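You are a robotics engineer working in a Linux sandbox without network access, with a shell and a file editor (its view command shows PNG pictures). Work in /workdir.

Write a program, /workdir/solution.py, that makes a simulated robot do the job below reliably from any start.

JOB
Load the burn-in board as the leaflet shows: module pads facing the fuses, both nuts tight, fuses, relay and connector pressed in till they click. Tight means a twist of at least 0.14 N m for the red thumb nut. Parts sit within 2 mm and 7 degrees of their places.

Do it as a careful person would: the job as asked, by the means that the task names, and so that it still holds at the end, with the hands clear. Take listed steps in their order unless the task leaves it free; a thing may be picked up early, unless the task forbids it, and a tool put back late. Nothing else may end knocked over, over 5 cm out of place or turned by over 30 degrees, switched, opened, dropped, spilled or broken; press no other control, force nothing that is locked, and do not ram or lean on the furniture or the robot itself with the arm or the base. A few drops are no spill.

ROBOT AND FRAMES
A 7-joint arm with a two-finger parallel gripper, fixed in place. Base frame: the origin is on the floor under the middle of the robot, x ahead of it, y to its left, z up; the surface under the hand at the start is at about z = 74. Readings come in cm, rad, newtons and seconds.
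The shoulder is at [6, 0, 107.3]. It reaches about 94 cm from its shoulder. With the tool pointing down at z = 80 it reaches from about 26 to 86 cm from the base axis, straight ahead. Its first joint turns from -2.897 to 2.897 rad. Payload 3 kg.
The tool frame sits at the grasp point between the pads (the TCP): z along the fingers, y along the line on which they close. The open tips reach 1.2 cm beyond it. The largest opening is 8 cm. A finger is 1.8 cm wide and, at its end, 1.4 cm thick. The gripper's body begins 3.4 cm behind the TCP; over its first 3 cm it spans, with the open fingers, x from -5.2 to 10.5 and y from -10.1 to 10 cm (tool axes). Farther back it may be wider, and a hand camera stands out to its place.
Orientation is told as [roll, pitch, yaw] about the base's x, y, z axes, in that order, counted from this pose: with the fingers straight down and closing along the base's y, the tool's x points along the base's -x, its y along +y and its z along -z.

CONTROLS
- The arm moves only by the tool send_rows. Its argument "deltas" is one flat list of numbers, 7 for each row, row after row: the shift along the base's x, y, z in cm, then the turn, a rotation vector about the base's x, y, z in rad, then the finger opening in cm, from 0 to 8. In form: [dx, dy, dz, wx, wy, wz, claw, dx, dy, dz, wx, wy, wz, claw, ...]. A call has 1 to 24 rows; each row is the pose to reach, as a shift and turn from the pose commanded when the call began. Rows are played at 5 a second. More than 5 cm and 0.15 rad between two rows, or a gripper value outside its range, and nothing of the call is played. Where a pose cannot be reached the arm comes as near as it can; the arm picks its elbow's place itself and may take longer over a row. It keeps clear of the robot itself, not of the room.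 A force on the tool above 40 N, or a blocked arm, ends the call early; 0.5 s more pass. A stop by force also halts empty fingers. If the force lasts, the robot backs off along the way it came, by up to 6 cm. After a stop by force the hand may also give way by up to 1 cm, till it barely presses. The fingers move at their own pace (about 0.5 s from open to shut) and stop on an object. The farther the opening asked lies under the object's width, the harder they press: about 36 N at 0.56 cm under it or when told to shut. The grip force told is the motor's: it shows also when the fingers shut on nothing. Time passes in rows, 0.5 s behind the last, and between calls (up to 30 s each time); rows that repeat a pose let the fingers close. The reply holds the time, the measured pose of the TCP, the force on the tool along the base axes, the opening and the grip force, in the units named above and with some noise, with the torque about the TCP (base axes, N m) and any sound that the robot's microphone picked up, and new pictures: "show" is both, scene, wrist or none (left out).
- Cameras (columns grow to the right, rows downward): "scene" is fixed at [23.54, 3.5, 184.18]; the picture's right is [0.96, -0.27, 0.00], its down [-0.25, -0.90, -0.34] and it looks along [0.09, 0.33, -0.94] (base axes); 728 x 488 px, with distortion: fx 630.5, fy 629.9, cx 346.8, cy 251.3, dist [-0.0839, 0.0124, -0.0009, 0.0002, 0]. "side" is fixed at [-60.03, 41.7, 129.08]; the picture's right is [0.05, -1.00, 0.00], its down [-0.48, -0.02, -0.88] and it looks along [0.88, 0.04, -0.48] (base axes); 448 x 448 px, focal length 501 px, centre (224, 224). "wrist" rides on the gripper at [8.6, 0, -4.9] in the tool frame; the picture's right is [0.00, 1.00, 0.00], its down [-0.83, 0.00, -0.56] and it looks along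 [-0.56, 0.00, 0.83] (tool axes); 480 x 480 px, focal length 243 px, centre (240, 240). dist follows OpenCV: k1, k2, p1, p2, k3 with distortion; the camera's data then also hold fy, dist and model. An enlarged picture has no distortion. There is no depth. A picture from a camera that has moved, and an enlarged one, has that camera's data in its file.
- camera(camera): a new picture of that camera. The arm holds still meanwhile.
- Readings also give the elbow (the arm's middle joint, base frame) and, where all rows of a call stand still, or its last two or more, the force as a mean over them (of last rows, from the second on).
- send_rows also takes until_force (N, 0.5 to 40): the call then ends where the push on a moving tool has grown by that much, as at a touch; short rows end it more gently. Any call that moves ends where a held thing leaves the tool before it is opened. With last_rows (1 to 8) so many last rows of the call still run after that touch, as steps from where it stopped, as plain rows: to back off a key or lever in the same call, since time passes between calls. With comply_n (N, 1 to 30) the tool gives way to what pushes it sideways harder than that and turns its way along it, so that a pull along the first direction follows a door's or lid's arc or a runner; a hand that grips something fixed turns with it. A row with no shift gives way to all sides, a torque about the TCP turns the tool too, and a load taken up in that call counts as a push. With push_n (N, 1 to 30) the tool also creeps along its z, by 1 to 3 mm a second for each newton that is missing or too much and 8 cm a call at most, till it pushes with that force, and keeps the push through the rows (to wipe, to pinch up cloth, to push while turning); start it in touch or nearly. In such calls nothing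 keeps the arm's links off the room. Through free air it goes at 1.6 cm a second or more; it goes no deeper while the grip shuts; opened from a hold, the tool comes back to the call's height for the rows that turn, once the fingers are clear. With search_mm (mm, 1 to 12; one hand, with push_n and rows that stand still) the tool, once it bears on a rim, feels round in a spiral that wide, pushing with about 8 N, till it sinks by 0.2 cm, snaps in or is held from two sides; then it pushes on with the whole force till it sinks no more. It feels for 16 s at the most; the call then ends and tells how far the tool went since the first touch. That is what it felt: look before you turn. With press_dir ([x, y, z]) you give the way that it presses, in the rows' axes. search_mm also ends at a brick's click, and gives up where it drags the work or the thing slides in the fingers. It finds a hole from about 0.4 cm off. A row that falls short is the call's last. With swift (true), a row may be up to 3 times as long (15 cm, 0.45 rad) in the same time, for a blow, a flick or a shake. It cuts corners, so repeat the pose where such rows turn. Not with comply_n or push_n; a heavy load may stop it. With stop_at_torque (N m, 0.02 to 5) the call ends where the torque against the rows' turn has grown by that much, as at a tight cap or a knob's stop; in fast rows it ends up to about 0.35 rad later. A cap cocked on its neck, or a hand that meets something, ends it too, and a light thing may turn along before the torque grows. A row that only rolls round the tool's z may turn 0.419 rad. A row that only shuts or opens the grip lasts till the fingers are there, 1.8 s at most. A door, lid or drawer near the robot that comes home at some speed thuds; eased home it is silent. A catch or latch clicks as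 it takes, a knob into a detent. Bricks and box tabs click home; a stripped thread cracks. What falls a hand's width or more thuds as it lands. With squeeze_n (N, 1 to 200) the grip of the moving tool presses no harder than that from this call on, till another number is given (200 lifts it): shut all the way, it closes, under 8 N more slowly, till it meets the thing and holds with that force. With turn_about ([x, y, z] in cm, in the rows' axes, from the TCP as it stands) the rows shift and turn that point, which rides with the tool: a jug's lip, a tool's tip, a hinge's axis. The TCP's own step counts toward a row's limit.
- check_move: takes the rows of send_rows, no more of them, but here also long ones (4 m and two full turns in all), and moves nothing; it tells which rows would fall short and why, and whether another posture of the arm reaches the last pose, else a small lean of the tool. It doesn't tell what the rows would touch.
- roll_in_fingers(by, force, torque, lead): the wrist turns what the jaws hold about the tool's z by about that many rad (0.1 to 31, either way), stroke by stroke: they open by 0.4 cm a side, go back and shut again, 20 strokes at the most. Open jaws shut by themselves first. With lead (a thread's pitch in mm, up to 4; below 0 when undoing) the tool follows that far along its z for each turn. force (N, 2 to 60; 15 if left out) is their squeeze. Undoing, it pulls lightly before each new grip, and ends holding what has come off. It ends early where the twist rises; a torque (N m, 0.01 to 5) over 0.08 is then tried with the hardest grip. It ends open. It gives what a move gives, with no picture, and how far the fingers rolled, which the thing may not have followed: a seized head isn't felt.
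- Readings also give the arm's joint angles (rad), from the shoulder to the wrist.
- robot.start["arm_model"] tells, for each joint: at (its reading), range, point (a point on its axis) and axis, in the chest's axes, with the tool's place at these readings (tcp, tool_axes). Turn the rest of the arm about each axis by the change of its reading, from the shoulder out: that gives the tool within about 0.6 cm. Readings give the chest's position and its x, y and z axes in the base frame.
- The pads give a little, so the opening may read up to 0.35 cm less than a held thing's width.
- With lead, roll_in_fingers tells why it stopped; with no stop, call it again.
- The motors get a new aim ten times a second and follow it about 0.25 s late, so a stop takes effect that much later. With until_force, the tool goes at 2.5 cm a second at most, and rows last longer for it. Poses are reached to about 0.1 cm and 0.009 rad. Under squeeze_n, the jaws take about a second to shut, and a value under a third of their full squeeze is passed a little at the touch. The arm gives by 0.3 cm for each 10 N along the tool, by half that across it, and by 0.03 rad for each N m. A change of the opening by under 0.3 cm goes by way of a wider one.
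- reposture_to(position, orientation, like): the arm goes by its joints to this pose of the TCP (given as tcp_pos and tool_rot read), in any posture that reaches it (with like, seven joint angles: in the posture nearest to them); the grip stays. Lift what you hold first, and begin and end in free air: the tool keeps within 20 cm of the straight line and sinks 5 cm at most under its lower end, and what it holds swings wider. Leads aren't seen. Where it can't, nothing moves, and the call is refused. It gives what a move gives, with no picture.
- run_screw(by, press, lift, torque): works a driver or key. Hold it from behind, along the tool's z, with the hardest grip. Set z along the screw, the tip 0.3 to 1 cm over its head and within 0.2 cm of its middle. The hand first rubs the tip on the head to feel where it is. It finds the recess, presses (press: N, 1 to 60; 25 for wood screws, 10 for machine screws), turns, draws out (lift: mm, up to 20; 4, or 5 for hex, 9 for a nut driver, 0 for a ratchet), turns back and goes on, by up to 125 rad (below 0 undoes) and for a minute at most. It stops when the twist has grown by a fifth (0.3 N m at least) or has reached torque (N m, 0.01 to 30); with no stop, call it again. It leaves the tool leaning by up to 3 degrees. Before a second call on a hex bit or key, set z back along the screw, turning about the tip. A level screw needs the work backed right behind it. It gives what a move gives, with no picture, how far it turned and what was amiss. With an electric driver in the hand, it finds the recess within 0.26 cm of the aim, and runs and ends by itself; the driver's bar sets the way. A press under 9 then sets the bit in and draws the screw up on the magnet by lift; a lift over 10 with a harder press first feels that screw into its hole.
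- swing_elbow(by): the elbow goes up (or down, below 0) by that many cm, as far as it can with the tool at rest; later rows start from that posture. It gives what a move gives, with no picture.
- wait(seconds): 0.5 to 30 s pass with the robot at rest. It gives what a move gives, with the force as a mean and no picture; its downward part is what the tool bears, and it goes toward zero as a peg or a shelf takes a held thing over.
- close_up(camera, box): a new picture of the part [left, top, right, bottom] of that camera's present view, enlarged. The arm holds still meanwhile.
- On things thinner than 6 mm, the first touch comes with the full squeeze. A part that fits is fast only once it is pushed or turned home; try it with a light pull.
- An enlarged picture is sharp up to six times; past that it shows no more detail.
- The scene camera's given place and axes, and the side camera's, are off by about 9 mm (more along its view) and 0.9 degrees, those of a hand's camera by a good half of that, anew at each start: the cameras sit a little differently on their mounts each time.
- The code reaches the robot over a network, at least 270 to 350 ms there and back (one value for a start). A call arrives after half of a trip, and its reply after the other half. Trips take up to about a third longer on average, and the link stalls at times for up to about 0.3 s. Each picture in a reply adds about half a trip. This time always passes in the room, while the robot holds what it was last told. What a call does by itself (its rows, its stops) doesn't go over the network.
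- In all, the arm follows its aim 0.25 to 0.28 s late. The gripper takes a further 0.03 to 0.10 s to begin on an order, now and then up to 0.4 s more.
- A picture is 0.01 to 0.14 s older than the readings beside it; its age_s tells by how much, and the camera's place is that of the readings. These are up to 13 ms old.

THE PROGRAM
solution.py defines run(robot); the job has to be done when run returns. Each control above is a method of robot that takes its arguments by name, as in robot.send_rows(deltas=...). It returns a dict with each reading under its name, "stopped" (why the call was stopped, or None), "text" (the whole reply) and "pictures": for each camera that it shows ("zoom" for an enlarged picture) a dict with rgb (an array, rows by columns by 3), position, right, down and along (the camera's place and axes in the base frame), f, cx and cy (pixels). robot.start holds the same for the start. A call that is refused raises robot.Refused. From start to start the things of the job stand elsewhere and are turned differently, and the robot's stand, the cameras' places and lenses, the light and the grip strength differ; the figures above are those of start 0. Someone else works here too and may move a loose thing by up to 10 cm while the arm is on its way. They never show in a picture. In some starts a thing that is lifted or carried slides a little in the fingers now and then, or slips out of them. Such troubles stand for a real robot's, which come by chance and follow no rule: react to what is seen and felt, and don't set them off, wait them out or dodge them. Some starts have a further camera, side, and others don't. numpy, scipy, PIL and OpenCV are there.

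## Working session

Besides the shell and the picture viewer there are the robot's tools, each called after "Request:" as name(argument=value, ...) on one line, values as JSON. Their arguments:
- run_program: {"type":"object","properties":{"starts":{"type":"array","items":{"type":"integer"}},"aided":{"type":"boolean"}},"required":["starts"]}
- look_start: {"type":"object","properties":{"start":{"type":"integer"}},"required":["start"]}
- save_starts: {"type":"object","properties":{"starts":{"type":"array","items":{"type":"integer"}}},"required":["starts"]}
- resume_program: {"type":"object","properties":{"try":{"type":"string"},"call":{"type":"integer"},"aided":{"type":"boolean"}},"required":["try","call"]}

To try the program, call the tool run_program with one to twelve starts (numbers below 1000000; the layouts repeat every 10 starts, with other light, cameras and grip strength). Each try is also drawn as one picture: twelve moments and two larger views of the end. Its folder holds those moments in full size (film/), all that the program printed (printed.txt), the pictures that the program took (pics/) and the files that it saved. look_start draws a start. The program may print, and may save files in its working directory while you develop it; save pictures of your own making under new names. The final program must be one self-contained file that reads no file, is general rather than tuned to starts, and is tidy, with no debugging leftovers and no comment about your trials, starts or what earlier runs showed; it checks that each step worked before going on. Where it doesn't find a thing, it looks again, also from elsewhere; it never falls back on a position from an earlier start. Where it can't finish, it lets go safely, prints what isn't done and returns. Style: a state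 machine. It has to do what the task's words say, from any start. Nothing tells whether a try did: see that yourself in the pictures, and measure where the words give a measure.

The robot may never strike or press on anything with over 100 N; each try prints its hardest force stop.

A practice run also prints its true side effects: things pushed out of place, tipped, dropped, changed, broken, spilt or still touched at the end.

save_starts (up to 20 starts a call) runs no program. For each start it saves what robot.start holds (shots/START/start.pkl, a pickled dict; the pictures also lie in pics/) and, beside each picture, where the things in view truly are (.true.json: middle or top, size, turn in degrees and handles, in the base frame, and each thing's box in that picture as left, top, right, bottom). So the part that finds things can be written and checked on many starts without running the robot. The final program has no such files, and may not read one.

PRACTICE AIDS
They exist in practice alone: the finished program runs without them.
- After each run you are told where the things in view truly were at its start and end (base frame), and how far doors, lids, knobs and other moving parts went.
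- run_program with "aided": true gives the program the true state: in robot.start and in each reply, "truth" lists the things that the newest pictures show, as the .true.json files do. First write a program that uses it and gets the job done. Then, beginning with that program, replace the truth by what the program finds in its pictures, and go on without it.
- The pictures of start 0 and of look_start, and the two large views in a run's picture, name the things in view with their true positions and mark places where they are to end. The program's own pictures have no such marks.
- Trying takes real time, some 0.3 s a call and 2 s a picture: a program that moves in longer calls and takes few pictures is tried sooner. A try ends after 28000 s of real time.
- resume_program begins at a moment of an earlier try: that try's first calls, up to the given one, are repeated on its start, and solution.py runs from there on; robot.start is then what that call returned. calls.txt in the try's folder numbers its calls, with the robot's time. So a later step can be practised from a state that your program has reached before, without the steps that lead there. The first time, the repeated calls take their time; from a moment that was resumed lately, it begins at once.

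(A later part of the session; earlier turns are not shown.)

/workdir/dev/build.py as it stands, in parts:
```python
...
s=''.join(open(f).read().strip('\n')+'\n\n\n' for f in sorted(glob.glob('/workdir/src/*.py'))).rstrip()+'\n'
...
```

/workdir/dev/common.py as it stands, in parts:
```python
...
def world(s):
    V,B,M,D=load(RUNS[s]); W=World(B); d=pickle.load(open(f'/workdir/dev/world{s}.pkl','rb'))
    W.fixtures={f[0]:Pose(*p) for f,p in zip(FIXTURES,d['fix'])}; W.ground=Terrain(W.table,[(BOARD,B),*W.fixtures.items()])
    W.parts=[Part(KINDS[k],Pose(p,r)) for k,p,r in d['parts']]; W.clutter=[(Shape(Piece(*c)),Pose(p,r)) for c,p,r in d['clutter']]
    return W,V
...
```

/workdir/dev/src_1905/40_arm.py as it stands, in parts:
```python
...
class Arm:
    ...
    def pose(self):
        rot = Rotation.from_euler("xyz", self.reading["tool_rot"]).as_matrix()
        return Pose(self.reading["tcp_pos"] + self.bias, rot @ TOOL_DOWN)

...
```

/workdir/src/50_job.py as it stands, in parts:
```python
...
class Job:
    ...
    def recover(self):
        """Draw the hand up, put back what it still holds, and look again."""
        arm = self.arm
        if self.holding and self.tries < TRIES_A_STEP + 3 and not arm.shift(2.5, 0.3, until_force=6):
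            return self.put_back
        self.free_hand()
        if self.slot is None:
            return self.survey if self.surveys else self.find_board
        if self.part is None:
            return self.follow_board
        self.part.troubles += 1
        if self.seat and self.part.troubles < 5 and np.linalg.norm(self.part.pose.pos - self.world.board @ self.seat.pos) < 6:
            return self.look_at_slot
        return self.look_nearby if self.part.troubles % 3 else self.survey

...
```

```bash
cd /workdir && sed -n 120,290p src/35_world.py && awk 'length>124{print FILENAME": "FNR": "length}' src/*
```

```text
        if np.abs(self.laid_board.step_to(board) * (1, 1, 1, 10, 10, 10)).max() > 0.08:
            self.ground = self.lay_ground()

    def track_board(self, view, start=None, least=0.33):
        """Follow the board, which slides a little as it is worked on; tells whether it was seen."""
        start = start or self.board
        covers = [part for part in self.parts if part.installed and part.kind is PLATE]
        others = [(part.kind.shape, start @ self.board.inv @ part.pose if part.installed else part.pose)
                  for part in self.parts if part not in covers]
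        shape = COVERED_BOARD if covers else BOARD
        board, share = fit([view], shape, start, SLIDING, (0.5, 0.3, 0.15, 0.1, 0.07), others, (1, 1, 0.01))
        if share > least:
            self.move_board(board)
        return share > least

    def find_board(self, view):
        """Place the board anew from a picture of all of it; tells whether it was seen."""
        guesses = [self.board.nudged(np.r_[0, 0, 0, 0, 0, yaw]) for yaw in np.arange(-30, 31, 3) * DEG]
        return self.track_board(view, least=0.5) or self.track_board(view, search(view, BOARD, guesses, 12)[0][1], 0.5)

    def drop_absent(self, view):
        """Forget the modules that a view of the open board does not show in their sockets."""
        if not any(part.installed and part.kind is PLATE for part in self.parts):
            for part in [part for part in self.parts if part.installed and part.kind is MODULE]:
                if fit([view], MODULE.shape, part.pose, SLIDING, (0.15, 0.1), self.things(but=part), 0.03)[1] < 0.22:
                    self.parts.remove(part)

    def find_fixtures(self, views):
        """Place the trays and the leaflet; tells whether all were seen."""
        shares = []
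        for shape, mark, _ in FIXTURES:
            guesses = [self.fixtures[shape].nudged(np.r_[0, 0, 0, 0, 0, yaw]) for yaw in np.arange(-36, 37, 2) * DEG]
            starts = [self.fixtures[shape], *(search(view, mark, guesses, 14)[0][1] for view in views if view.wide)]
            fits = [fit(views, shape, start, SLIDING, (2, 1, 0.5, 0.25, 0.12)) for start in starts]
            pose, share = max(fits, key=lambda result: result[1])
            if share > 0.3:
                self.fixtures[shape] = pose
            shares.append(share)
        self.ground = self.lay_ground()
        return min(shares) > 0.3

    def unexplained(self, view, colours):
        """For each colour the patches of it in a view that none of the known things accounts for."""
        middle = view.at_height(view.size / 2, self.table.pos[2] + 1)
        scale = view.scale(middle)
        plan = Plan(view, middle, min(0.7 * view.size[0] / scale, 60), min(scale, 10), self.things())
        return {colour: [self.raised_patch(view, patch) for patch in blobs(plan, colour)] for colour in colours}

    def raised_patch(self, view, patch):
        """A patch brought nearer along the line of sight if something high, such as the plate, lies under it."""
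        sight = patch.middle - view.pose.pos
        share = (view.cast(self.things(), view.project(patch.middle))[0][0] - 0.5) / np.linalg.norm(sight)
        return patch._replace(middle=view.pose.pos + sight * share) if share < 0.95 else patch

    def best_poses(self, kind, rests, view, point, slack, count, known):
        """The few best (score, pose) of a part resting near a point, each in another rest or yaw."""
        floor = self.ground.floor(point)
        step = min(15 * DEG, 0.7 / kind.shape.radius)
        guesses = [kind.resting(turn(EZ * yaw) @ rest, floor) for rest in rests for yaw in kind.yaws(rest, step)]
        best = []
        for score, pose in search(view, kind.shape, guesses, slack, known):
            if all(kind.difference(pose, other)[1] > 0.5 for _, other in best):
                best.append((score, pose))
                if len(best) == count:
                    break
        return best

    def put_down(self, kind, pose):
        """The pose moved up or down onto the surface under it."""
        return kind.resting(pose.rot, self.ground.floor(pose @ kind.shape.middle))

    def sightings(self, view, kinds, rests, freedom):
        """(merit, part) for each way to explain a patch of colour in a view as a missing part."""
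        kinds = [kind for kind in kinds if self.missing(kind) and view.wide == (kind is PLATE)]
        patches = self.unexplained(view, {cue for kind in kinds for cue in kind.cues}) if kinds else {}
        known = self.things()
        for kind in kinds:
            radius, tried = kind.shape.radius, []
            for patch in (patch for cue in kind.cues for patch in patches[cue]):
                if not (radius ** 2 / 20 < patch.area < 8 * radius ** 2 and view.shows(view.project(patch.middle), 15)
                        and (self.table.inv @ patch.middle)[1] > TABLE_FRONT
                        and all(np.linalg.norm(patch.middle - other) > 0.6 * radius for other in tried)):
                    continue
                tried.append(patch.middle)
                poses = self.best_poses(kind, kind.rests[:rests], view, patch.middle, 0.8 + 0.5 * radius, 3, known)
                for score, pose in poses:
                    if score > max(0.5 * kind.contrast, 0.8 * poses[0][0]):
                        pose, share = fit([view], kind.shape, self.put_down(kind, pose), freedom,
                                          (0.5, 0.25, 0.12), known)
                        part = Part(kind, kind.squared(pose, self.board.rot[:, 0]))
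                        doubt = sum(old.kind is kind and self.overlap(part, old) for old in self.refuted)
                        yield min(score / kind.contrast, 1) * share * 0.55 ** doubt, part

    def find_parts(self, views):
        """Add the missing parts that the views show: first those that plainly rest as usual."""
        for kinds, rests, freedom, least in SEARCHES:
            found = [sighting for view in views for sighting in self.sightings(view, kinds, rests, freedom)]
            for merit, part in sorted(found, key=lambda sighting: -sighting[0]):
                if merit > least and self.missing(part.kind) and not any(self.overlap(part, old) for old in self.parts):
                    if part.kind is PLATE:
                        part.pose = fit(views, PLATE.shape, part.pose, FREE, (1, 0.5, 0.25, 0.12), self.things())[0]
                    self.parts.append(part)

    def locate(self, part, views):
        """Place a part exactly from close views in two directions; tells whether it is there."""
        kind, others = part.kind, self.things(but=part)
        rests = kind.rests[:1 if kind is PLATE else None]
        guesses = self.best_poses(kind, rests, views[0], part.middle, 2.5, 4, others)
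        starts = [part.pose, *(self.put_down(kind, pose) for _, pose in guesses)]
        terrain = self.terrain(but=part)

        def hover(pose):
            return -terrain.intrusion(pose @ kind.points, 0.3)

        pose, share = fit_from_many(views, kind.shape, starts, others, lambda pose: 0.2 * np.clip(hover(pose) - 0.3, 0, 1))
        if share < (0.45 if -1.5 < hover(pose) < 1.0 else 0.7):
            return False
        # The two ends of a round part look alike, so it is taken to point as it did before.
        along, top = self.board.rot[:, 0], part.pose.rot[:, 2] + 0.4 * EZ
        pose = kind.squared(pose, along, top)
        ups = [(same.rot.T @ rest[2]) for rest in kind.rests for same in kind.symmetries]
        up = pose.rot @ max(ups, key=lambda up: up @ pose.rot[2])
        resting = self.put_down(kind, pose.swung(align(up, EZ), pose @ kind.shape.middle))
        shift, angle = kind.difference(pose, resting)
        sunk = (pose @ kind.shape.middle)[2] < (resting @ kind.shape.middle)[2]
        if shift < (0.3 if sunk else 0.12) and angle * kind.shape.radius < 0.12:
            pose = fit(views, kind.shape, resting, SLIDING, (0.12, 0.07), others)[0]
        part.pose = kind.squared(pose, along, top)
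        return True

    def locate_in_hand(self, part, view, guesses, spread):
        """Place a held part exactly, from the best of some guesses; tells whether it was seen.

        `spread` is how far off a guess may be along the tool's axes and about them.
        """
        shape, others, axes = part.kind.shape, self.things(but=part), view.tool.rot.T
        fits = []
        for guess in guesses:
            shifts = np.c_[axes, np.zeros((3, 3))]
            turns = np.c_[np.cross(axes, guess.pos - guess @ shape.middle), axes]
            pose, share = fit([view], shape, guess, np.r_[shifts, turns], (0.25, 0.15, 0.1, 0.06), others, spread)
            off = np.r_[axes @ (pose @ shape.middle - guess @ shape.middle), axes @ guess.step_to(pose)[3:]]
            strain = np.sum((off / spread) ** 2)
            fits.append((share - 0.02 * strain, pose))
        merit, pose = max(fits, key=lambda result: result[0])
        if merit > 0.3:
            part.pose = pose
        return merit > 0.3

    def fit_on_axis(self, part, view, start):
        """The (pose, share) of a part that may sit higher or lower in its slot, and a little to one side."""
        freedom = np.array([FREE[2], np.r_[view.tool.rot[:, 1], 0, 0, 0]])
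        return fit([view], part.kind.shape, start, freedom, (0.5, 0.3, 0.15, 0.07), self.things(but=part))

    @staticmethod
    def overlap(a, b):
        if np.linalg.norm(a.middle - b.middle) > a.kind.shape.radius + b.kind.shape.radius:
            return False
        a, b = sorted((a, b), key=lambda part: part.kind.shape.radius)
        return np.mean(b.kind.shape.distance(b.pose.inv @ a.pose @ a.kind.points) < 0.15) > 0.2

    def find_clutter(self, views):
        """Keep the fingers off whatever else is brightly coloured, such as leads."""
        self.clutter = []
        for view in (view for view in views if not view.wide):
            for patches in self.unexplained(view, PAINTS).values():
                for patch in (patch for patch in patches if patch.area > 1.5):
                    shape = Shape(box("", 0, 0, *(patch.size + 0.6), -1, 0.3))
                    self.clutter.append((shape, flat_pose(*patch.middle, patch.yaw)))


src/50_job.py: 603: 126
```

```bash
cd /workdir && sed -n 1,30p src/10_geometry.py && cat src/20_models.py
```

```text
"""Load the burn-in board: modules, hoods, plate, nuts, fuses, relay and connector.

Lengths are in cm, angles in rad, forces in N.  The hand camera is calibrated on the board and
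the fingers; every part is then found by fitting a small solid model to close-ups, checked in the
hand, set in by feel and checked in its place.  The job runs as a state machine (class Job).
"""
from collections import namedtuple
from contextlib import suppress
from functools import lru_cache
from itertools import product

import cv2
import numpy as np
from scipy.optimize import least_squares
from scipy.spatial.transform import Rotation

# ------------------------------------------------------------------------------------ geometry

EX, EY, EZ = np.eye(3)
DEG = np.pi / 180


def turn(vector):
    """The rotation matrix of a rotation vector."""
    return cv2.Rodrigues(np.asarray(vector, float))[0]


def turn_vector(rot):
    return Rotation.from_matrix(rot).as_rotvec()

# -------------------------------------------------------------------------------------- models
# The board's frame lies in the middle of its top: x to the right, y away from the fuses.
# A part's frame lies in the middle of its foot, turned as the leaflet shows it on the board.

TABLE_GUESS = 74.0
BOARD_HEIGHT = 1.42
TABLE_FRONT = -22.5  # the y beyond which the table has ended
SOCKETS = [(x, y) for y in (5.4, 0.2) for x in (-6.6, -0.4, 5.8)]
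STUD_ROW = 2.8
STUDS = [(-10.8, STUD_ROW), (10.8, STUD_ROW)]
FUSE_HOLDERS = {"purple": -9.8, "orange": -5.8, "red": -1.8}
RELAY_HOLDER, LOOP_HOLDER, HOLDER_ROW = 3.6, 9.2, -5.6
PLATE_FOOT, PLATE_TOP, STUD_TOP = 3.77, 4.27, 5.48
LENS = 0.35  # how far a module's lens sits off its middle
TIP, PAD = 1.2, 1.8  # from the TCP to the finger tips, and the side of a finger's square pad
LIGHT_PINCH, SOFT_GRIP, FULL_SQUEEZE = 3, 7.5, 200

BOARD = Shape(
    box("", 0, 0, 26.8, 17.2, -BOARD_HEIGHT, -0.25),
    box("board", 0, 0, 26.18, 16.57, -0.25, 0),
    *[box("cream", x, y, 4.1, 2.92, 0, 0.69) for x, y in SOCKETS],
    *[box("black", x, HOLDER_ROW, 2.2, 0.88, 0, 0.87) for x in FUSE_HOLDERS.values()],
    box("black", RELAY_HOLDER, HOLDER_ROW, 2.65, 2.06, 0, 0.8),
    box("board", LOOP_HOLDER, HOLDER_ROW, 3.0, 1.28, 0, 0.9),
    *[rod("", x, y, 1.1, 0, 0.5) for x, y in STUDS],
    *[rod("", x, y, 0.6, 0.5, STUD_TOP) for x, y in STUDS])


def frame(colour, x, y, size_x, size_y, wall, low, high):
    """Four walls round a rectangle of the given outer size."""
    return [*(box(colour, x + side * (size_x - wall) / 2, y, wall, size_y, low, high) for side in (-1, 1)),
            *(box(colour, x, y + side * (size_y - wall) / 2, size_x, wall, low, high) for side in (-1, 1))]


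def tray(size_x, *fittings):
    return Shape(box("", 0, 0, size_x, 26, 0, 0.5), *frame("", 0, 0, size_x, 26, 0.4, 0.5, 1.0), LABEL, *fittings)


LABEL = box("yellow", 0, -11.9, 6.2, 1.0, 0.5, 0.51)
LEFT_TRAY = tray(
    19.6,
    *[wall for x in (-5.8, 0, 5.8) for y in (4.0, 9.2) for wall in frame("black", x, y, 4, 2.8, 0.18, 0.5, 0.78)],
    *[rod("black", x, y, 0.96, 0.5, 1.0) for x in (-5.8, 0, 5.8) for y in (-2.2, -7.6)])
RIGHT_TRAY = tray(
    26.2,
    *[box("black", x, -2.2, 2.14, 0.82, 0.5, 1.33) for x in (-9.2, -4.2, 0.8)],
    box("black", 7.2, -2.2, 2.5, 1.9, 0.5, 1.37), box("black", 7.2, -8, 3.1, 1.4, 0.5, 1.38),
    *[rod("black", x, -8, 0.48, 0.5, 1.0) for x in (-8, -1.6)],
    *[box("black", x, 7.7, 0.78, 6.55, 0.5, 1.4) for x in (-7, 7)])
LEAFLET = Shape(box("cream", 0, 15, 42, 30, -0.3, 0))
LEAFLET_FOOT = Shape(box("cream", 0, 1.5, 42, 3, -0.3, 0))

# What stands round the board, the piece of it to look for, and about where to begin looking.
FIXTURES = [(LEFT_TRAY, LEFT_TRAY, Pose((-25.5, -1.5, -BOARD_HEIGHT))),
            (RIGHT_TRAY, RIGHT_TRAY, Pose((29, -1.5, -BOARD_HEIGHT))),
            (LEAFLET, LEAFLET_FOOT, Pose((2, 17, 0.55 - BOARD_HEIGHT), turn(EX * 60.3 * DEG)))]


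class Hold:
    """A block of a part that the pads can bear on, closing along one of its axes, at some cost.

    With `axes` of its own it is a mere strip: down the side of a cylinder, or from corner to corner.
    `give` is how far the fingers may close beyond its width, `lift` how far over its centre the pads go.
    A corner or a blade gets a soft `squeeze`, since it would dig into the pads.
    """

    def __init__(self, axis, centre, size, cost=0.0, axes=None, give=0.45, lift=0.0, squeeze=FULL_SQUEEZE):
        self.strip = axes is not None
        axes = axes.T if self.strip else np.eye(3)
        self.axis, self.across, self.centre, self.width = axes[axis], axes[axis - 1], centre, size[axis]
        self.cost, self.give, self.aim, self.squeeze = cost, give, centre + EZ * lift, squeeze
        steps = [[0] if index == axis else np.linspace(-0.46, 0.46, 12) for index in range(3)]
        self.face = centre + np.stack(np.meshgrid(*steps), -1).reshape(-1, 3) * size @ axes
        self.area = np.prod(size) / self.width

    def cover(self, tool):
        """The share of its face that lies between the pads, for a tool pose in the part's frame."""
        local = tool.inv @ self.face
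        return np.mean((np.abs(local[:, 0]) < PAD / 2) & (np.abs(local[:, 2] - TIP + PAD / 2) < PAD / 2))


class Kind:
    """A kind of part: how it looks, how it can lie and how it can be held.

    `cues` are the colours that give it away, `downs` its directions that can point down when it
    rests (the usual one first), `symmetry` how often in a turn it looks the same, `max_lean` the
    most that the hand may lean when it sets the part in, `contrast` how well it usually stands out,
    `clearance` the room to leave under the finger tips, `sway` how far it may lean when it is let go.
    `spare_holds` serve only to bring it to a better place.  A `reversible` part may go in either way up.
    """

    def __init__(self, name, count, shape, cues, downs, holds, symmetry,
                 max_lean=20, contrast=0.8, clearance=0.2, sway=20, spare_holds=(), reversible=False):
        self.name, self.count, self.shape, self.cues = name, count, shape, cues
        self.holds, self.spare_holds = tuple(holds), tuple(spare_holds)
        self.max_lean, self.contrast, self.clearance, self.sway = max_lean * DEG, contrast, clearance, sway * DEG
        self.round = shape.round
        self.spins = [Pose(rot=turn(EZ * 2 * np.pi * step / symmetry)) for step in range(symmetry)]
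        self.flip = Pose(2 * shape.middle, turn(EX * np.pi))
        self.symmetries = self.spins + [spin @ self.flip for spin in self.spins if reversible]
        self.points = shape.surface(0.5)
        self.rests = [align(np.array(down, float), -EZ) if down[2] < 1 else self.flip.rot for down in downs]

    def resting(self, rot, point):
        """The pose, turned as rot, that rests on a point with its middle over it."""
        middle = rot @ self.shape.middle
        return Pose(point - np.r_[middle[:2], (self.shape.points @ rot[2]).min()], rot)

    def swayed(self, pose, rot):
        """A resting pose tipped over by a rotation, so that it still touches the same surface."""
        point = np.r_[(pose @ self.shape.middle)[:2], (pose @ self.shape.points)[:, 2].min()]
        return self.resting(rot @ pose.rot, point)

    def yaws(self, rest, step):
        """The yaws that make a difference to the part in a rest."""
        upright = abs(rest[2, 2]) > 0.99
        span = 2 * np.pi / len(self.spins) if upright else np.pi if self.round else 2 * np.pi
        return [0.0] if upright and self.round else np.arange(0, span - 0.01, step)

    def squared(self, pose, along, up=EZ):
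        """A round part's pose with its z toward `up` and its x level, and `along` if the part stands on end."""
        if not self.round:
            return pose
        axis = pose.rot[:, 2] * np.copysign(1, pose.rot[:, 2] @ up)
        level = unit(np.cross(EZ, axis) if abs(axis[2]) < 0.98 else along - axis * (axis @ along))
        rot = np.c_[level, np.cross(axis, level), axis]
        return Pose(pose @ self.shape.middle - rot @ self.shape.middle, rot)

    def rough_holds(self, pose):
        """Level holds from corner to corner: good enough to lift the part out of a tight spot."""
        holds, points = [], self.shape.surface(0.15)
        for yaw in np.arange(0, 180, 15) * DEG:
            axes = pose.rot.T @ turn(EZ * yaw)
            local = points @ axes
            ends = [local[side * local[:, 0] > (side * local[:, 0]).max() - 0.1] for side in (-1, 1)]
            askew = np.abs(ends[1].mean(0) - ends[0].mean(0))[1:]
            if askew.max() < 1.1:
                lower = min((end[:, 2] for end in ends), key=np.mean)
                centre = axes @ np.r_[(ends[0].mean(0) + ends[1].mean(0))[:2] / 2, lower.mean()]
                size = np.array([np.ptp(local[:, 0]), askew[0] + 0.1, np.ptp(lower) + 0.05])
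                holds.append(Hold(0, centre, size, 2.3 + askew.sum(), axes, give=size[0] / 2, squeeze=SOFT_GRIP))
        return tuple(holds)

    def difference(self, a, b):
        """How far two poses lie apart, in cm and rad, for all that can be seen of the part."""
        shift = np.linalg.norm(a @ self.shape.middle - b @ self.shape.middle)
        if self.round:
            return shift, float(np.arccos(min(abs(a.rot[:, 2] @ b.rot[:, 2]), 1)))
        return shift, min(np.linalg.norm((a @ same).step_to(b)[3:]) for same in self.symmetries)


def block(low, high, size_x, size_y, cost_x=0.0, cost_y=0.0):
    """The holds across a block; a cost of None leaves one out."""
    centre, size = EZ * (low + high) / 2, np.array([size_x, size_y, high - low])
    return [Hold(axis, centre, size, cost) for axis, cost in enumerate((cost_x, cost_y)) if cost is not None]


def barrel(low, high, diameter, x=0.0, step=30, **options):
    """The holds across a cylinder."""
    centre, size = np.array([x, 0, (low + high) / 2]), np.array([diameter, 0.5, high - low])
    return [Hold(0, centre, size, axes=turn(EZ * yaw), **options) for yaw in np.arange(0, 180, step) * DEG]


def end_to_end(length, size_x, size_y, **options):
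    """The hold between a part's foot and its top."""
    return Hold(2, EZ * length / 2, np.array([size_x, size_y, length]), 2.0, **options)


ANY_FACE = [-EZ, EY, EX, EZ]


def fuse(colour):
    shape = Shape(box("metal", 0, 0, 1.43, 0.2, 0, 0.64), box(colour, 0, 0, 1.89, 0.46, 0.64, 1.88))
    return Kind(f"{colour} fuse", 1, shape, [colour], [EY, EX, EZ], block(0.64, 1.88, 1.89, 0.46), 2,
                contrast=0.6, clearance=0.06, sway=35, spare_holds=[end_to_end(1.88, 1.43, 0.4, squeeze=SOFT_GRIP)])


MODULE = Kind("module", 6, Shape(
    box("dark green", 0, 0, 3.39, 2.17, 0, 0.29), box("white", 0, 0, 3.26, 2.03, 0.29, 1.15),
    box("dark green", -1.055, -0.49, 0.97, 0.83, 1.15, 1.19), box("dark", 1.43, 0.29, 0.35, 0.78, 1.15, 1.29),
    rod("dark", LENS, 0, 1.6, 1.15, 1.43), rod("metal", LENS, 0, 1.6, 1.43, 1.65),
    rod("dark", LENS, 0, 1.48, 1.65, 1.71), rod("dark", LENS, 0, 1.0, 1.71, 2.61)),
    ["dark", "dark green"],
    [-EZ, (0, 1, 0.08), (0, -1, 0.08), (1, 0, 0.08), (-1, 0, 0.08), (-0.7, 0, 0.7), (0.88, 0, 0.48)],
    block(0.29, 1.15, 3.26, 2.03, cost_x=0.6), 1, max_lean=30, contrast=0.3, clearance=0.15,
    spare_holds=barrel(1.75, 2.6, 1.0, LENS, 15, cost=3.0, lift=0.85))
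HOOD = Kind("hood", 6, Shape(rod("black", 0, 0, 1.5, 0, 1.78)),
            ["black"], [-EZ, EY], barrel(0, 1.78, 1.5), 12,
            contrast=0.64, spare_holds=[end_to_end(1.78, 1.1, 1.1)], reversible=True)
PLATE = Kind("plate", 1, Shape(
    box("blue", 0, 0, 24, 7.8, 0, 0.5), box("black", 0, 0, 8.9, 1.28, 0.5, 2.15),
    *[rod("black", x, y, 0.76, 0.49, 0.501) for x in (-6.2, 0, 6.2) for y in (-2.6, 2.6)],
    *[rod("black", x, 0, 0.68, 0.49, 0.501) for x in (-10.8, 10.8)]),
    ["blue"], [-EZ], block(1.5, 2.15, 8.9, 1.28, cost_x=None), 2, contrast=0.6)
NUT = Kind("nut", 2, Shape(rod("red", 0, 0, 2.21, 0.075, 1.35), rod("red", 0, 0, 2.06, 0, 1.425),
                           rod("metal", 0, 0, 0.67, -0.001, 1.426)),
           ["red"], [-EZ, EY, EZ], barrel(0, 1.4, 2.2), 12, spare_holds=[end_to_end(1.42, 1.6, 1.6)])
FUSES = {colour: fuse(colour) for colour in FUSE_HOLDERS}
RELAY = Kind("relay", 1, Shape(box("black", 0, 0, 1.55, 1.05, 0, 0.73), box("yellow", 0, 0, 2.54, 1.92, 0.73, 3.19)),
             ["yellow"], ANY_FACE, block(0.73, 3.19, 2.54, 1.92), 2, sway=6)
CONNECTOR = Kind("connector", 1, Shape(box("green", 0, 0, 2.36, 0.63, 0, 0.85),
                                       box("green", 0, 0, 2.96, 1.33, 0.85, 2.6),
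                                       *[rod("metal", x, 0, 0.32, 2.6, 2.601) for x in (-1, -0.5, 0, 0.5, 1)]),
                 ["green"], ANY_FACE, block(0.85, 2.6, 2.96, 1.33), 2, sway=3)
KINDS = [PLATE, MODULE, HOOD, NUT, *FUSES.values(), RELAY, CONNECTOR]
COVERED_BOARD = Shape(*BOARD.pieces, *[
    piece._replace(y=piece.y + STUD_ROW, low=piece.low + PLATE_FOOT, high=piece.high + PLATE_FOOT)
    for piece in PLATE.shape.pieces])


# A place on the board: the part's pose there, how far above that it meets the mouth, from which
# height on it has surely gone in, and whether it has to be pressed home.
Slot = namedtuple("Slot", "name kind pose depth entered clicks", defaults=[False])
# A turn of a nut up to a torque.  The plate rocks on the hoods, so the nuts are drawn up in turns.
Twist = namedtuple("Twist", "name nut torque")
TIGHT = 0.22  # N m, with a margin over the 0.14 that the job asks for
STEPS = [
    *[Slot(f"module {number}", MODULE, Pose((x, y, 0.28)), 0.41, 0.2) for number, (x, y) in enumerate(SOCKETS, 1)],
    *[Slot(f"hood {number}", HOOD, Pose((x + LENS, y, 1.99)), 0.9, 0.3) for number, (x, y) in enumerate(SOCKETS, 1)],
    Slot("plate", PLATE, Pose((0, STUD_ROW, PLATE_FOOT)), STUD_TOP - PLATE_FOOT, 0.9),
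    Slot("nut 1", NUT, Pose((*STUDS[0], PLATE_TOP)), STUD_TOP - PLATE_TOP, 0.9), Twist("running nut 1 down", "nut 1", 0),
    Slot("nut 2", NUT, Pose((*STUDS[1], PLATE_TOP)), STUD_TOP - PLATE_TOP, 0.9), Twist("running nut 2 down", "nut 2", 0.1),
    Twist("tightening nut 1", "nut 1", TIGHT), Twist("tightening nut 2", "nut 2", TIGHT),
    *[Slot(f"{colour} fuse", FUSES[colour], Pose((x, HOLDER_ROW, 0.23)), 0.64, 0.45, True)
      for colour, x in FUSE_HOLDERS.items()],
    Slot("relay", RELAY, Pose((RELAY_HOLDER, HOLDER_ROW, 0.07)), 0.73, 0.56, True),
    Slot("connector", CONNECTOR, Pose((LOOP_HOLDER, HOLDER_ROW, 0.05)), 0.85, 0.66, True)]


# A fuse that lies flat is pinched by its top end and swung upright round the plate's front edge.
# Its pivot, the tool's pose in its frame, and the pivot's way as (y, z) from the lower rim of that edge.
PIVOT = np.array([0, 0, 1.44])
PINCH = Pose((0, 1.03, 1.9), np.c_[EZ, -EX, -EY])
PLATE_EDGE = np.array([-3.15, -1.1, PLATE_FOOT])
SWING = [(-2.2, 1.0), (-2.2, -0.4), (-1.05, -0.4), (-0.95, 0.3), (-0.65, 1.15), (0.1, 1.65), (-1.0, 1.7)]
SWING_SLIP = np.array([0.35, 0, 0.25])  # about how far the pivot slides between the pads meanwhile


def fingers(width):
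    """The two fingers, in the tool's frame, at a given opening."""
    return Shape(*[piece for side in (-1, 1) for piece in (
        box("", 0, side * (width / 2 + 0.7), PAD, 1.4, TIP - PAD, TIP),
        box("", 0, side * (width / 2 + 1.4), 2.0, 1.2, -1.6, -0.6),
        box("", 0, side * (width / 2 + 2.0), 2.2, 1.5, -3.4, -1.6))])
```

```bash
cd /workdir && python3 - <<'EOF'
p='src/50_job.py'; s=open(p).read()
old="""        if self.seat and self.part.troubles < 5 and np.linalg.norm(self.part.pose.pos - self.world.board @ self.seat.pos) < 6:
            return self.look_at_slot
"""
new="""        near_slot = self.seat and np.linalg.norm(self.part.pose.pos - self.world.board @ self.seat.pos) < 6
        if near_slot and self.part.troubles < 5:
            return self.look_at_slot
"""
assert old in s; open(p,'w').write(s.replace(old,new))
EOF
cp -r src dev/src_1915; python3 dev/build.py dev/x_drop2.py; cat dev/s.sh
```

```text
#!/bin/bash
# s.sh RUN : summary
grep -E "^== (choose|recover|survey|look_|put_back|lay_down|work_loose|finish|follow|press_on)|SETBACK|REFUSED|Traceback|Error|missing|^   move|heard|swing_elbow|reposture|passed|out of reach" /workdir/runs/$1*/log.txt | sed "s/{'push_n': \([0-9]*\), 'press_dir': \[[^]]*\]/P\1/; s/\[0.0, 0.0, 0.0\]//; s/, /,/g; s/{'position.*'like'/like/; s/  */ /g; s/ tool \[.*//; s/ mount.*//" | cut -c1-${2:-150}
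```

Request:
run_program(starts=[140,141,142,143,144,145,146,147,149,638])

```text
start 140: the program ran to its end; ended at 1486 s after 855 calls; force stops 0; side effects: none; picture: runs/052_start140/film.png
truly, at the start (base frame, cm): camera module middle [-0.7, 50.8, 75.3], turned -158.0 degrees; lens hood middle [20.2, 34.3, 74.9], turned -172.0 degrees; camera module middle [25.2, 73.0, 75.3], turned 90.0 degrees; lens hood middle [26.8, 29.6, 74.9], turned 61.0 degrees; camera module middle [23.3, 62.5, 75.8], turned -45.0 degrees; lens hood middle [4.3, 57.1, 75.4], turned 162.0 degrees; camera module middle [15.9, 77.6, 75.3], turned 144.0 degrees; lens hood middle [11.6, 37.1, 74.9], turned 1.0 degrees; camera module middle [4.3, 47.3, 75.3], turned 174.0 degrees; lens hood middle [-5.2, 57.4, 74.9], turned -19.0 degrees; camera module middle [13.0, 55.0, 75.8], turned -174.0 degrees; lens hood middle [29.1, 24.3, 74.9], turned -103.0 degrees; hold-down plate middle [56.6, 27.2, 76.5], turned -45.0 degrees; red thumb nut middle [40.2, 51.3, 74.7], turned 122.0 degrees; red thumb nut middle [44.5, 13.0, 75.2], turned -146.0 degrees; purple blade fuse middle [57.7, 12.9, 74.8], turned -38.0 degrees
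truly, at the end (base frame, cm): camera module middle [31.0, 51.7, 77.0], turned -45.0 degrees; lens hood middle [31.9, 43.4, 78.4], turned 156.0 degrees; camera module middle [27.3, 48.1, 77.0], turned -46.0 degrees; lens hood middle [27.5, 47.9, 78.4], turned 91.0 degrees; camera module middle [35.3, 47.3, 77.0], turned -45.0 degrees; lens hood middle [31.2, 51.5, 78.3], turned 102.0 degrees; camera module middle [31.6, 43.7, 77.0], turned -45.0 degrees; lens hood middle [35.6, 47.1, 78.3], turned -30.0 degrees; camera module middle [36.0, 39.3, 77.0], turned -45.0 degrees; lens hood middle [36.2, 39.1, 78.4], turned -20.0 degrees; camera module middle [39.6, 43.0, 77.0], turned -45.0 degrees; lens hood middle [39.9, 42.7, 78.3], turned -72.0 degrees; hold-down plate middle [33.7, 45.3, 80.3], turned 134.0 degrees; red thumb nut middle [41.4, 37.6, 80.4], turned -170.0 degrees; red thumb nut middle [26.2, 52.9, 80.4], turned -170.0 degrees; purple blade fuse middle [20.9, 46.3, 76.7], turned -45.0 degrees
real 1712 sim 1485.7 calls 855 pics 156 done 24

start 141: the program ran to its end; ended at 1432 s after 828 calls; force stops 0; side effects: none; picture: runs/052_start141/film.png
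truly, at the start (base frame, cm): camera module middle [65.8, 45.2, 75.3], turned -92.0 degrees; lens hood middle [50.6, 50.6, 74.9], turned 160.0 degrees; camera module middle [36.8, 28.9, 75.8], turned -109.0 degrees; lens hood middle [34.7, 20.9, 74.9], turned -111.0 degrees; camera module middle [30.7, 32.5, 75.3], turned -165.0 degrees; lens hood middle [38.7, 49.8, 74.9], turned -163.0 degrees; camera module middle [44.2, 48.3, 75.3], turned 150.0 degrees; lens hood middle [65.2, 32.3, 74.9], turned -98.0 degrees; camera module middle [60.5, 45.6, 75.3], turned 104.0 degrees; lens hood middle [29.2, 13.0, 74.9], turned -179.0 degrees; camera module middle [46.2, 40.4, 75.8], turned 163.0 degrees; lens hood middle [34.1, 16.9, 74.9], turned -146.0 degrees; hold-down plate middle [58.2, -28.0, 76.5], turned -48.0 degrees; red thumb nut middle [33.3, 4.8, 74.7], turned -13.0 degrees; red thumb nut middle [38.9, -37.3, 74.7], turned 27.0 degrees; purple blade fuse middle [44.6, -37.0, 74.3], turned -94.0 degrees
truly, at the end (base frame, cm): camera module middle [53.0, 8.1, 77.0], turned -91.0 degrees; lens hood middle [47.9, 7.9, 78.4], turned 129.0 degrees; camera module middle [52.9, 2.0, 77.0], turned -91.0 degrees; lens hood middle [53.0, 7.7, 78.4], turned -112.0 degrees; camera module middle [47.7, 2.0, 77.0], turned -91.0 degrees; lens hood middle [48.0, 14.1, 78.3], turned -135.0 degrees; camera module middle [48.0, 14.4, 77.0], turned -91.0 degrees; lens hood middle [53.1, 14.0, 78.3], turned -40.0 degrees; camera module middle [53.1, 14.3, 77.0], turned -92.0 degrees; lens hood middle [47.6, 1.7, 78.4], turned 148.0 degrees; camera module middle [47.9, 8.3, 77.0], turned -91.0 degrees; lens hood middle [52.9, 1.7, 78.4], turned -148.0 degrees; hold-down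 plate middle [50.4, 7.8, 80.3], turned 89.0 degrees; red thumb nut middle [50.2, -3.0, 80.5], turned -64.0 degrees; red thumb nut middle [50.7, 18.6, 80.4], turned 179.0 degrees; purple blade fuse middle [42.3, 17.8, 76.6], turned -91.0 degrees
real 1530 sim 1432.1 calls 828 pics 197 done 24

start 142: the program ran to its end; ended at 1266 s after 743 calls; force stops 0; side effects: none; picture: runs/052_start142/film.png
truly, at the start (base frame, cm): camera module middle [-1.3, 67.1, 75.3], turned -78.0 degrees; lens hood middle [4.9, 45.0, 74.9], turned 165.0 degrees; camera module middle [20.2, 82.0, 75.3], turned -113.0 degrees; lens hood middle [20.5, 36.4, 74.9], turned 5.0 degrees; camera module middle [18.1, 55.7, 75.8], turned -21.0 degrees; lens hood middle [0.1, 50.4, 74.9], turned 50.0 degrees; camera module middle [-8.1, 62.8, 75.3], turned 44.0 degrees; lens hood middle [17.6, 38.8, 74.9], turned -157.0 degrees; camera module middle [14.1, 51.8, 75.8], turned -121.0 degrees; lens hood middle [3.4, 71.6, 74.9], turned 89.0 degrees; camera module middle [23.9, 75.1, 75.3], turned 152.0 degrees; lens hood middle [8.9, 41.4, 74.9], turned -117.0 degrees; hold-down plate middle [56.6, 27.2, 76.5], turned -45.0 degrees; red thumb nut middle [31.3, 21.2, 74.7], turned 110.0 degrees; red thumb nut middle [49.3, 7.4, 75.2], turned 87.0 degrees; purple blade fuse middle [41.3, 15.6, 74.8], turned -21.0 degrees
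truly, at the end (base frame, cm): camera module middle [31.6, 43.6, 77.0], turned -45.0 degrees; lens hood middle [27.6, 47.7, 78.3], turned -166.0 degrees; camera module middle [36.1, 39.1, 77.0], turned -45.0 degrees; lens hood middle [39.9, 42.5, 78.3], turned 6.0 degrees; camera module middle [31.0, 51.6, 77.0], turned -45.0 degrees; lens hood middle [31.8, 43.3, 78.3], turned -57.0 degrees; camera module middle [27.3, 47.9, 77.0], turned -45.0 degrees; lens hood middle [36.4, 38.9, 78.3], turned -158.0 degrees; camera module middle [39.7, 42.8, 77.0], turned -45.0 degrees; lens hood middle [35.6, 46.9, 78.3], turned 58.0 degrees; camera module middle [35.3, 47.2, 77.0], turned -46.0 degrees; lens hood middle [31.3, 51.3, 78.3], turned -177.0 degrees; hold-down plate middle [33.8, 45.0, 80.3], turned 135.0 degrees; red thumb nut middle [26.2, 52.7, 80.4], turned -92.0 degrees; red thumb nut middle [41.3, 37.4, 80.4], turned 134.0 degrees; purple blade fuse middle [20.9, 46.2, 76.6], turned 135.0 degrees
real 1493 sim 1265.7 calls 743 pics 147 done 24

start 143: the program ran to its end; ended at 1232 s after 743 calls; force stops 0; side effects: none; picture: runs/052_start143/film.png
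truly, at the start (base frame, cm): camera module middle [78.7, 5.9, 75.3], turned 63.0 degrees; lens hood middle [59.1, -4.5, 75.4], turned -13.0 degrees; camera module middle [63.6, -8.8, 75.8], turned 86.0 degrees; lens hood middle [52.1, -0.2, 74.9], turned -16.0 degrees; camera module middle [72.1, 13.0, 75.3], turned 140.0 degrees; lens hood middle [58.6, 9.4, 74.9], turned -87.0 degrees; camera module middle [45.0, -6.1, 75.3], turned 144.0 degrees; lens hood middle [81.5, -1.5, 74.9], turned 3.0 degrees; camera module middle [86.4, -11.5, 75.3], turned -85.0 degrees; lens hood middle [39.0, -11.7, 74.9], turned 65.0 degrees; camera module middle [41.9, -15.3, 75.3], turned -132.0 degrees; lens hood middle [68.4, -24.1, 74.7], turned -37.0 degrees; hold-down plate middle [25.8, -58.6, 76.0], turned -31.0 degrees; red thumb nut middle [38.5, -50.4, 75.2], turned -144.0 degrees; red thumb nut middle [34.2, -23.5, 74.7], turned -89.0 degrees; purple blade fuse middle [36.5, -19.6, 74.3], turned -37.0 degrees
truly, at the end (base frame, cm): camera module middle [50.7, -24.7, 77.0], turned -136.0 degrees; lens hood middle [58.4, -24.4, 78.3], turned 18.0 degrees; camera module middle [55.1, -20.4, 77.0], turned -136.0 degrees; lens hood middle [50.5, -25.0, 78.3], turned 16.0 degrees; camera module middle [54.3, -28.4, 77.0], turned -136.0 degrees; lens hood middle [54.9, -20.7, 78.3], turned -55.0 degrees; camera module middle [49.9, -32.8, 77.0], turned -136.0 degrees; lens hood middle [49.7, -33.0, 78.4], turned 3.0 degrees; camera module middle [46.2, -29.1, 77.0], turned -135.0 degrees; lens hood middle [54.0, -28.7, 78.3], turned 33.0 degrees; camera module middle [58.7, -24.1, 77.0], turned -136.0 degrees; lens hood middle [45.9, -29.3, 78.3], turned -103.0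 degrees; hold-down plate middle [52.1, -26.8, 80.3], turned 44.0 degrees; red thumb nut middle [59.9, -19.3, 80.4], turned 105.0 degrees; red thumb nut middle [44.4, -34.3, 80.4], turned -6.0 degrees; purple blade fuse middle [53.3, -13.9, 76.6], turned -136.0 degrees
real 1478 sim 1231.5 calls 743 pics 165 done 24

start 144: the program ran to its end; ended at 1673 s after 980 calls; force stops 0; side effects: none; picture: runs/052_start144/film.png
truly, at the start (base frame, cm): camera module middle [46.4, 41.2, 75.8], turned 87.0 degrees; lens hood middle [34.5, 22.6, 74.9], turned -172.0 degrees; camera module middle [37.2, 32.5, 75.8], turned 74.0 degrees; lens hood middle [45.8, 53.4, 74.9], turned -140.0 degrees; camera module middle [33.9, 17.8, 75.3], turned 95.0 degrees; lens hood middle [43.4, 46.7, 75.4], turned -166.0 degrees; camera module middle [31.5, 43.2, 75.3], turned 74.0 degrees; lens hood middle [32.0, 38.3, 74.9], turned 117.0 degrees; camera module middle [66.4, 48.3, 75.3], turned -152.0 degrees; lens hood middle [40.1, 42.2, 75.4], turned -117.0 degrees; camera module middle [64.2, 41.7, 75.3], turned -146.0 degrees; lens hood middle [33.9, 7.1, 74.9], turned -74.0 degrees; hold-down plate middle [60.5, -17.1, 76.1], turned -165.0 degrees; red thumb nut middle [49.9, -36.2, 74.7], turned 105.0 degrees; red thumb nut middle [32.0, 2.4, 74.7], turned -179.0 degrees; purple blade fuse middle [45.2, -25.1, 74.8], turned 36.0 degrees
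truly, at the end (base frame, cm): camera module middle [47.9, 19.7, 77.0], turned -89.0 degrees; lens hood middle [53.2, 13.3, 78.4], turned -171.0 degrees; camera module middle [53.2, 7.4, 77.0], turned -89.0 degrees; lens hood middle [53.2, 19.3, 78.3], turned 159.0 degrees; camera module middle [53.2, 13.6, 77.0], turned -89.0 degrees; lens hood middle [48.1, 7.0, 78.4], turned 92.0 degrees; camera module middle [48.1, 7.4, 77.0], turned -89.0 degrees; lens hood middle [47.9, 19.3, 78.3], turned 147.0 degrees; camera module middle [53.2, 19.7, 77.0], turned -89.0 degrees; lens hood middle [53.2, 7.1, 78.4], turned -145.0 degrees; camera module middle [47.9, 13.5, 77.0], turned -89.0 degrees; lens hood middle [47.9, 13.1, 78.4], turned -41.0 degrees; hold-down plate middle [50.6, 13.1, 80.4], turned -90.0 degrees; red thumb nut middle [50.7, 2.4, 80.6], turned 53.0 degrees; red thumb nut middle [50.4, 24.0, 80.3], turned -124.0 degrees; purple blade fuse middle [42.1, 22.9, 76.6], turned -89.0 degrees
real 1896 sim 1672.8 calls 980 pics 174 done 24

start 145: the program ran to its end; ended at 1471 s after 840 calls; force stops 0; side effects: none; picture: runs/052_start145/film.png
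truly, at the start (base frame, cm): camera module middle [16.2, 51.7, 75.3], turned -6.0 degrees; lens hood middle [33.4, 73.0, 74.9], turned -131.0 degrees; camera module middle [-4.4, 72.0, 75.3], turned -96.0 degrees; lens hood middle [6.2, 71.8, 75.4], turned 149.0 degrees; camera module middle [25.5, 74.5, 75.8], turned -45.0 degrees; lens hood middle [24.5, 47.5, 74.9], turned 80.0 degrees; camera module middle [1.1, 81.7, 75.3], turned 1.0 degrees; lens hood middle [21.5, 43.3, 74.9], turned 15.0 degrees; camera module middle [-1.4, 63.4, 75.3], turned 33.0 degrees; lens hood middle [6.9, 59.5, 74.9], turned 105.0 degrees; camera module middle [28.5, 84.0, 75.3], turned 19.0 degrees; lens hood middle [12.6, 72.8, 75.4], turned 134.0 degrees; hold-down plate middle [66.3, 33.2, 76.5], turned 111.0 degrees; red thumb nut middle [62.8, 15.5, 74.7], turned -103.0 degrees; red thumb nut middle [47.3, 23.7, 75.2], turned -78.0 degrees; purple blade fuse middle [46.7, 17.7, 74.3], turned 149.0 degrees
truly, at the end (base frame, cm): camera module middle [43.2, 53.4, 77.0], turned -45.0 degrees; lens hood middle [34.8, 62.0, 78.3], turned -71.0 degrees; camera module middle [39.6, 49.7, 77.0], turned -45.0 degrees; lens hood middle [35.5, 54.0, 78.3], turned 149.0 degrees; camera module middle [34.6, 62.2, 77.0], turned -45.0 degrees; lens hood middle [43.5, 53.2, 78.4], turned 49.0 degrees; camera module middle [30.9, 58.5, 77.0], turned -45.0 degrees; lens hood middle [31.1, 58.3, 78.3], turned 45.0 degrees; camera module middle [38.8, 57.8, 77.0], turned -45.0 degrees; lens hood middle [39.9, 49.4, 78.3], turned 144.0 degrees; camera module middle [35.2, 54.2, 77.0], turned -45.0 degrees; lens hood middle [39.1, 57.6, 78.3], turned 129.0 degrees; hold-down plate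 middle [37.3, 55.7, 80.3], turned 135.0 degrees; red thumb nut middle [29.7, 63.3, 80.4], turned -72.0 degrees; red thumb nut middle [42.4, 48.0, 76.5], turned 77.0 degrees; purple blade fuse middle [46.7, 17.7, 74.3], turned 149.0 degrees
real 1455 sim 1469.7 calls 840 pics 256 done 15

start 146: the program ran to its end; ended at 1443 s after 844 calls; force stops 0; side effects: none; picture: runs/052_start146/film.png
truly, at the start (base frame, cm): camera module middle [60.7, 49.3, 75.8], turned -90.0 degrees; lens hood middle [63.0, 54.8, 74.9], turned 51.0 degrees; camera module middle [51.1, 47.4, 75.8], turned 155.0 degrees; lens hood middle [69.4, 54.8, 74.9], turned 60.0 degrees; camera module middle [39.2, 28.2, 75.3], turned -75.0 degrees; lens hood middle [41.9, 47.3, 75.4], turned -93.0 degrees; camera module middle [68.8, 47.5, 75.3], turned 59.0 degrees; lens hood middle [60.3, 43.2, 75.4], turned 5.0 degrees; camera module middle [52.4, 58.3, 75.3], turned 119.0 degrees; lens hood middle [36.2, 20.2, 74.9], turned -51.0 degrees; camera module middle [65.0, 16.2, 75.3], turned 103.0 degrees; lens hood middle [39.4, 23.9, 74.9], turned -5.0 degrees; hold-down plate middle [50.9, -31.6, 76.2], turned -2.0 degrees; red thumb nut middle [40.5, 5.8, 74.7], turned 70.0 degrees; red thumb nut middle [41.6, -17.2, 75.2], turned 87.0 degrees; purple blade fuse middle [53.8, -19.3, 74.8], turned -128.0 degrees
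truly, at the end (base frame, cm): camera module middle [58.5, 24.6, 77.0], turned -90.0 degrees; lens hood middle [53.3, 18.1, 78.3], turned -10.0 degrees; camera module middle [58.5, 12.2, 77.0], turned -90.0 degrees; lens hood middle [53.3, 11.8, 78.3], turned 32.0 degrees; camera module middle [58.5, 18.4, 77.0], turned -90.0 degrees; lens hood middle [58.5, 24.2, 78.3], turned -153.0 degrees; camera module middle [53.3, 18.4, 77.0], turned -90.0 degrees; lens hood middle [53.3, 24.2, 78.3], turned 34.0 degrees; camera module middle [53.3, 24.5, 77.0], turned -90.0 degrees; lens hood middle [58.5, 18.0, 78.3], turned -50.0 degrees; camera module middle [53.3, 12.1, 77.0], turned -90.0 degrees; lens hood middle [58.5, 11.9, 78.3], turned -35.0 degrees; hold-down plate middle [56.0, 18.0, 80.3], turned 90.0 degrees; red thumb nut middle [55.9, 7.2, 80.4], turned -28.0 degrees; red thumb nut middle [55.9, 28.8, 80.4], turned -12.0 degrees; purple blade fuse middle [47.5, 27.8, 76.6], turned -90.0 degrees
real 1632 sim 1442.9 calls 844 pics 169 done 24

start 147: the program ran to its end; ended at 1393 s after 841 calls; force stops 1, the hardest at 40 N; side effects: none; picture: runs/052_start147/film.png
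truly, at the start (base frame, cm): camera module middle [48.2, 58.6, 75.3], turned 136.0 degrees; lens hood middle [38.8, 59.0, 74.9], turned 58.0 degrees; camera module middle [35.4, 49.6, 75.3], turned -123.0 degrees; lens hood middle [35.2, 33.8, 74.9], turned 116.0 degrees; camera module middle [34.8, 17.6, 75.3], turned 84.0 degrees; lens hood middle [65.9, 44.8, 74.9], turned -175.0 degrees; camera module middle [44.7, 39.3, 75.8], turned -180.0 degrees; lens hood middle [37.7, 23.2, 74.9], turned 167.0 degrees; camera module middle [55.4, 59.9, 75.3], turned -59.0 degrees; lens hood middle [41.2, 15.6, 74.9], turned -61.0 degrees; camera module middle [51.4, 36.8, 75.8], turned -5.0 degrees; lens hood middle [37.7, 9.6, 74.9], turned -57.0 degrees; hold-down plate middle [59.4, -16.7, 76.5], turned -87.0 degrees; red thumb nut middle [36.1, 3.1, 74.7], turned -66.0 degrees; red thumb nut middle [42.0, -25.5, 74.7], turned -40.0 degrees; purple blade fuse middle [53.1, 0.0, 74.8], turned -50.0 degrees
truly, at the end (base frame, cm): camera module middle [53.1, 12.2, 77.0], turned -91.0 degrees; lens hood middle [53.1, 11.9, 78.4], turned 32.0 degrees; camera module middle [58.4, 18.3, 77.0], turned -90.0 degrees; lens hood middle [58.4, 11.9, 78.3], turned 86.0 degrees; camera module middle [58.3, 24.5, 77.0], turned -90.0 degrees; lens hood middle [53.1, 18.0, 78.3], turned -148.0 degrees; camera module middle [53.1, 18.3, 77.0], turned -90.0 degrees; lens hood middle [58.4, 17.9, 78.3], turned 167.0 degrees; camera module middle [53.2, 24.5, 77.0], turned -90.0 degrees; lens hood middle [58.3, 24.2, 78.3], turned -121.0 degrees; camera module middle [58.4, 12.2, 77.0], turned -90.0 degrees; lens hood middle [53.2, 24.2, 78.3], turned -28.0 degrees; hold-down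 plate middle [55.8, 18.0, 80.3], turned 90.0 degrees; red thumb nut middle [55.8, 28.8, 80.4], turned 158.0 degrees; red thumb nut middle [55.7, 7.2, 80.4], turned -176.0 degrees; purple blade fuse middle [47.4, 27.9, 76.6], turned -90.0 degrees
real 1485 sim 1393.2 calls 841 pics 163 done 24

start 149: the program ran to its end; ended at 1370 s after 838 calls; force stops 0; side effects: none; picture: runs/052_start149/film.png
truly, at the start (base frame, cm): camera module middle [60.3, 11.8, 75.8], turned -117.0 degrees; lens hood middle [63.5, 20.5, 74.9], turned 121.0 degrees; camera module middle [70.1, -1.6, 75.8], turned -135.0 degrees; lens hood middle [61.3, 23.0, 74.9], turned 23.0 degrees; camera module middle [70.9, 24.5, 75.3], turned 131.0 degrees; lens hood middle [88.8, -8.1, 74.9], turned 44.0 degrees; camera module middle [46.5, 12.9, 75.3], turned -177.0 degrees; lens hood middle [76.8, -5.0, 74.9], turned -75.0 degrees; camera module middle [37.5, -5.2, 75.3], turned -50.0 degrees; lens hood middle [79.6, 4.2, 74.9], turned 126.0 degrees; camera module middle [54.5, 18.5, 75.3], turned -54.0 degrees; lens hood middle [59.9, 3.6, 75.4], turned 131.0 degrees; hold-down plate middle [28.8, -46.1, 76.5], turned -126.0 degrees; red thumb nut middle [11.1, -32.5, 75.2], turned 132.0 degrees; red thumb nut middle [10.5, -43.3, 74.7], turned 119.0 degrees; purple blade fuse middle [24.1, -23.1, 74.8], turned -126.0 degrees
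truly, at the end (base frame, cm): camera module middle [51.4, -9.8, 77.0], turned -135.0 degrees; lens hood middle [42.5, -18.8, 78.3], turned 60.0 degrees; camera module middle [42.7, -18.5, 77.0], turned -135.0 degrees; lens hood middle [46.0, -22.5, 78.3], turned 35.0 degrees; camera module middle [47.1, -14.1, 77.0], turned -135.0 degrees; camera module middle [55.2, -13.4, 77.0], turned -135.0 degrees; lens hood middle [51.2, -10.0, 78.4], turned -46.0 degrees; camera module middle [50.7, -17.8, 77.0], turned -135.0 degrees; lens hood middle [46.9, -14.4, 78.3], turned 65.0 degrees; camera module middle [46.3, -22.2, 77.0], turned -135.0 degrees; lens hood middle [54.9, -13.7, 78.4], turned 70.0 degrees; hold-down plate middle [48.6, -16.4, 80.3], turned -135.0 degrees; red thumb nut middle [56.3, -8.6, 80.5], turned -137.0 degrees; red thumb nut middle [40.9, -23.9, 80.4], turned 69.0 degrees; purple blade fuse middle [49.6, -3.4, 76.7], turned -135.0 degrees; orange blade fuse middle [46.8, -6.2, 76.6], turned -135.0 degrees
real 1515 sim 1369.6 calls 838 pics 160 done 24

start 638: the program ran to its end; ended at 1214 s after 714 calls; force stops 0; side effects: none; picture: runs/052_start638/film.png
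truly, at the start (base frame, cm): camera module middle [30.8, 72.3, 75.3], turned -130.0 degrees; lens hood middle [26.5, 61.2, 75.5], turned -153.0 degrees; camera module middle [13.8, 44.6, 75.8], turned -177.0 degrees; lens hood middle [30.1, 21.2, 74.9], turned -5.0 degrees; camera module middle [54.1, 38.1, 75.3], turned -46.0 degrees; lens hood middle [14.0, 33.2, 74.9], turned 34.0 degrees; camera module middle [8.2, 64.4, 75.3], turned 50.0 degrees; lens hood middle [14.9, 37.7, 74.9], turned 149.0 degrees; camera module middle [20.3, 71.1, 75.3], turned 28.0 degrees; lens hood middle [17.8, 35.9, 74.9], turned 65.0 degrees; camera module middle [21.7, 30.1, 75.3], turned -109.0 degrees; lens hood middle [7.2, 43.7, 74.9], turned -38.0 degrees; hold-down plate middle [71.5, 21.6, 76.0], turned 56.0 degrees; red thumb nut middle [54.4, 19.8, 75.2], turned -13.0 degrees; red thumb nut middle [43.5, 6.5, 74.7], turned -33.0 degrees; purple blade fuse middle [33.6, 17.2, 74.3], turned 73.0 degrees
truly, at the end (base frame, cm): camera module middle [38.7, 36.4, 77.0], turned -45.0 degrees; lens hood middle [43.4, 31.7, 78.4], turned 120.0 degrees; camera module middle [42.4, 40.1, 77.0], turned -45.0 degrees; lens hood middle [39.0, 36.2, 78.3], turned -5.0 degrees; camera module middle [43.1, 32.0, 77.0], turned -45.0 degrees; lens hood middle [42.7, 39.8, 78.3], turned 34.0 degrees; camera module middle [46.8, 35.7, 77.0], turned -45.0 degrees; lens hood middle [47.1, 35.5, 78.3], turned 149.0 degrees; camera module middle [34.4, 40.7, 77.0], turned -45.0 degrees; lens hood middle [38.3, 44.2, 78.3], turned 6.0 degrees; camera module middle [38.0, 44.5, 77.0], turned -45.0 degrees; lens hood middle [34.6, 40.5, 78.3], turned -38.0 degrees; hold-down plate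 middle [40.9, 38.0, 80.3], turned 135.0 degrees; red thumb nut middle [33.3, 45.6, 80.4], turned 166.0 degrees; red thumb nut middle [48.5, 30.3, 80.4], turned -9.0 degrees; purple blade fuse middle [28.0, 39.0, 76.6], turned -45.0 degrees
real 1467 sim 1214.2 calls 714 pics 138 done 24
```

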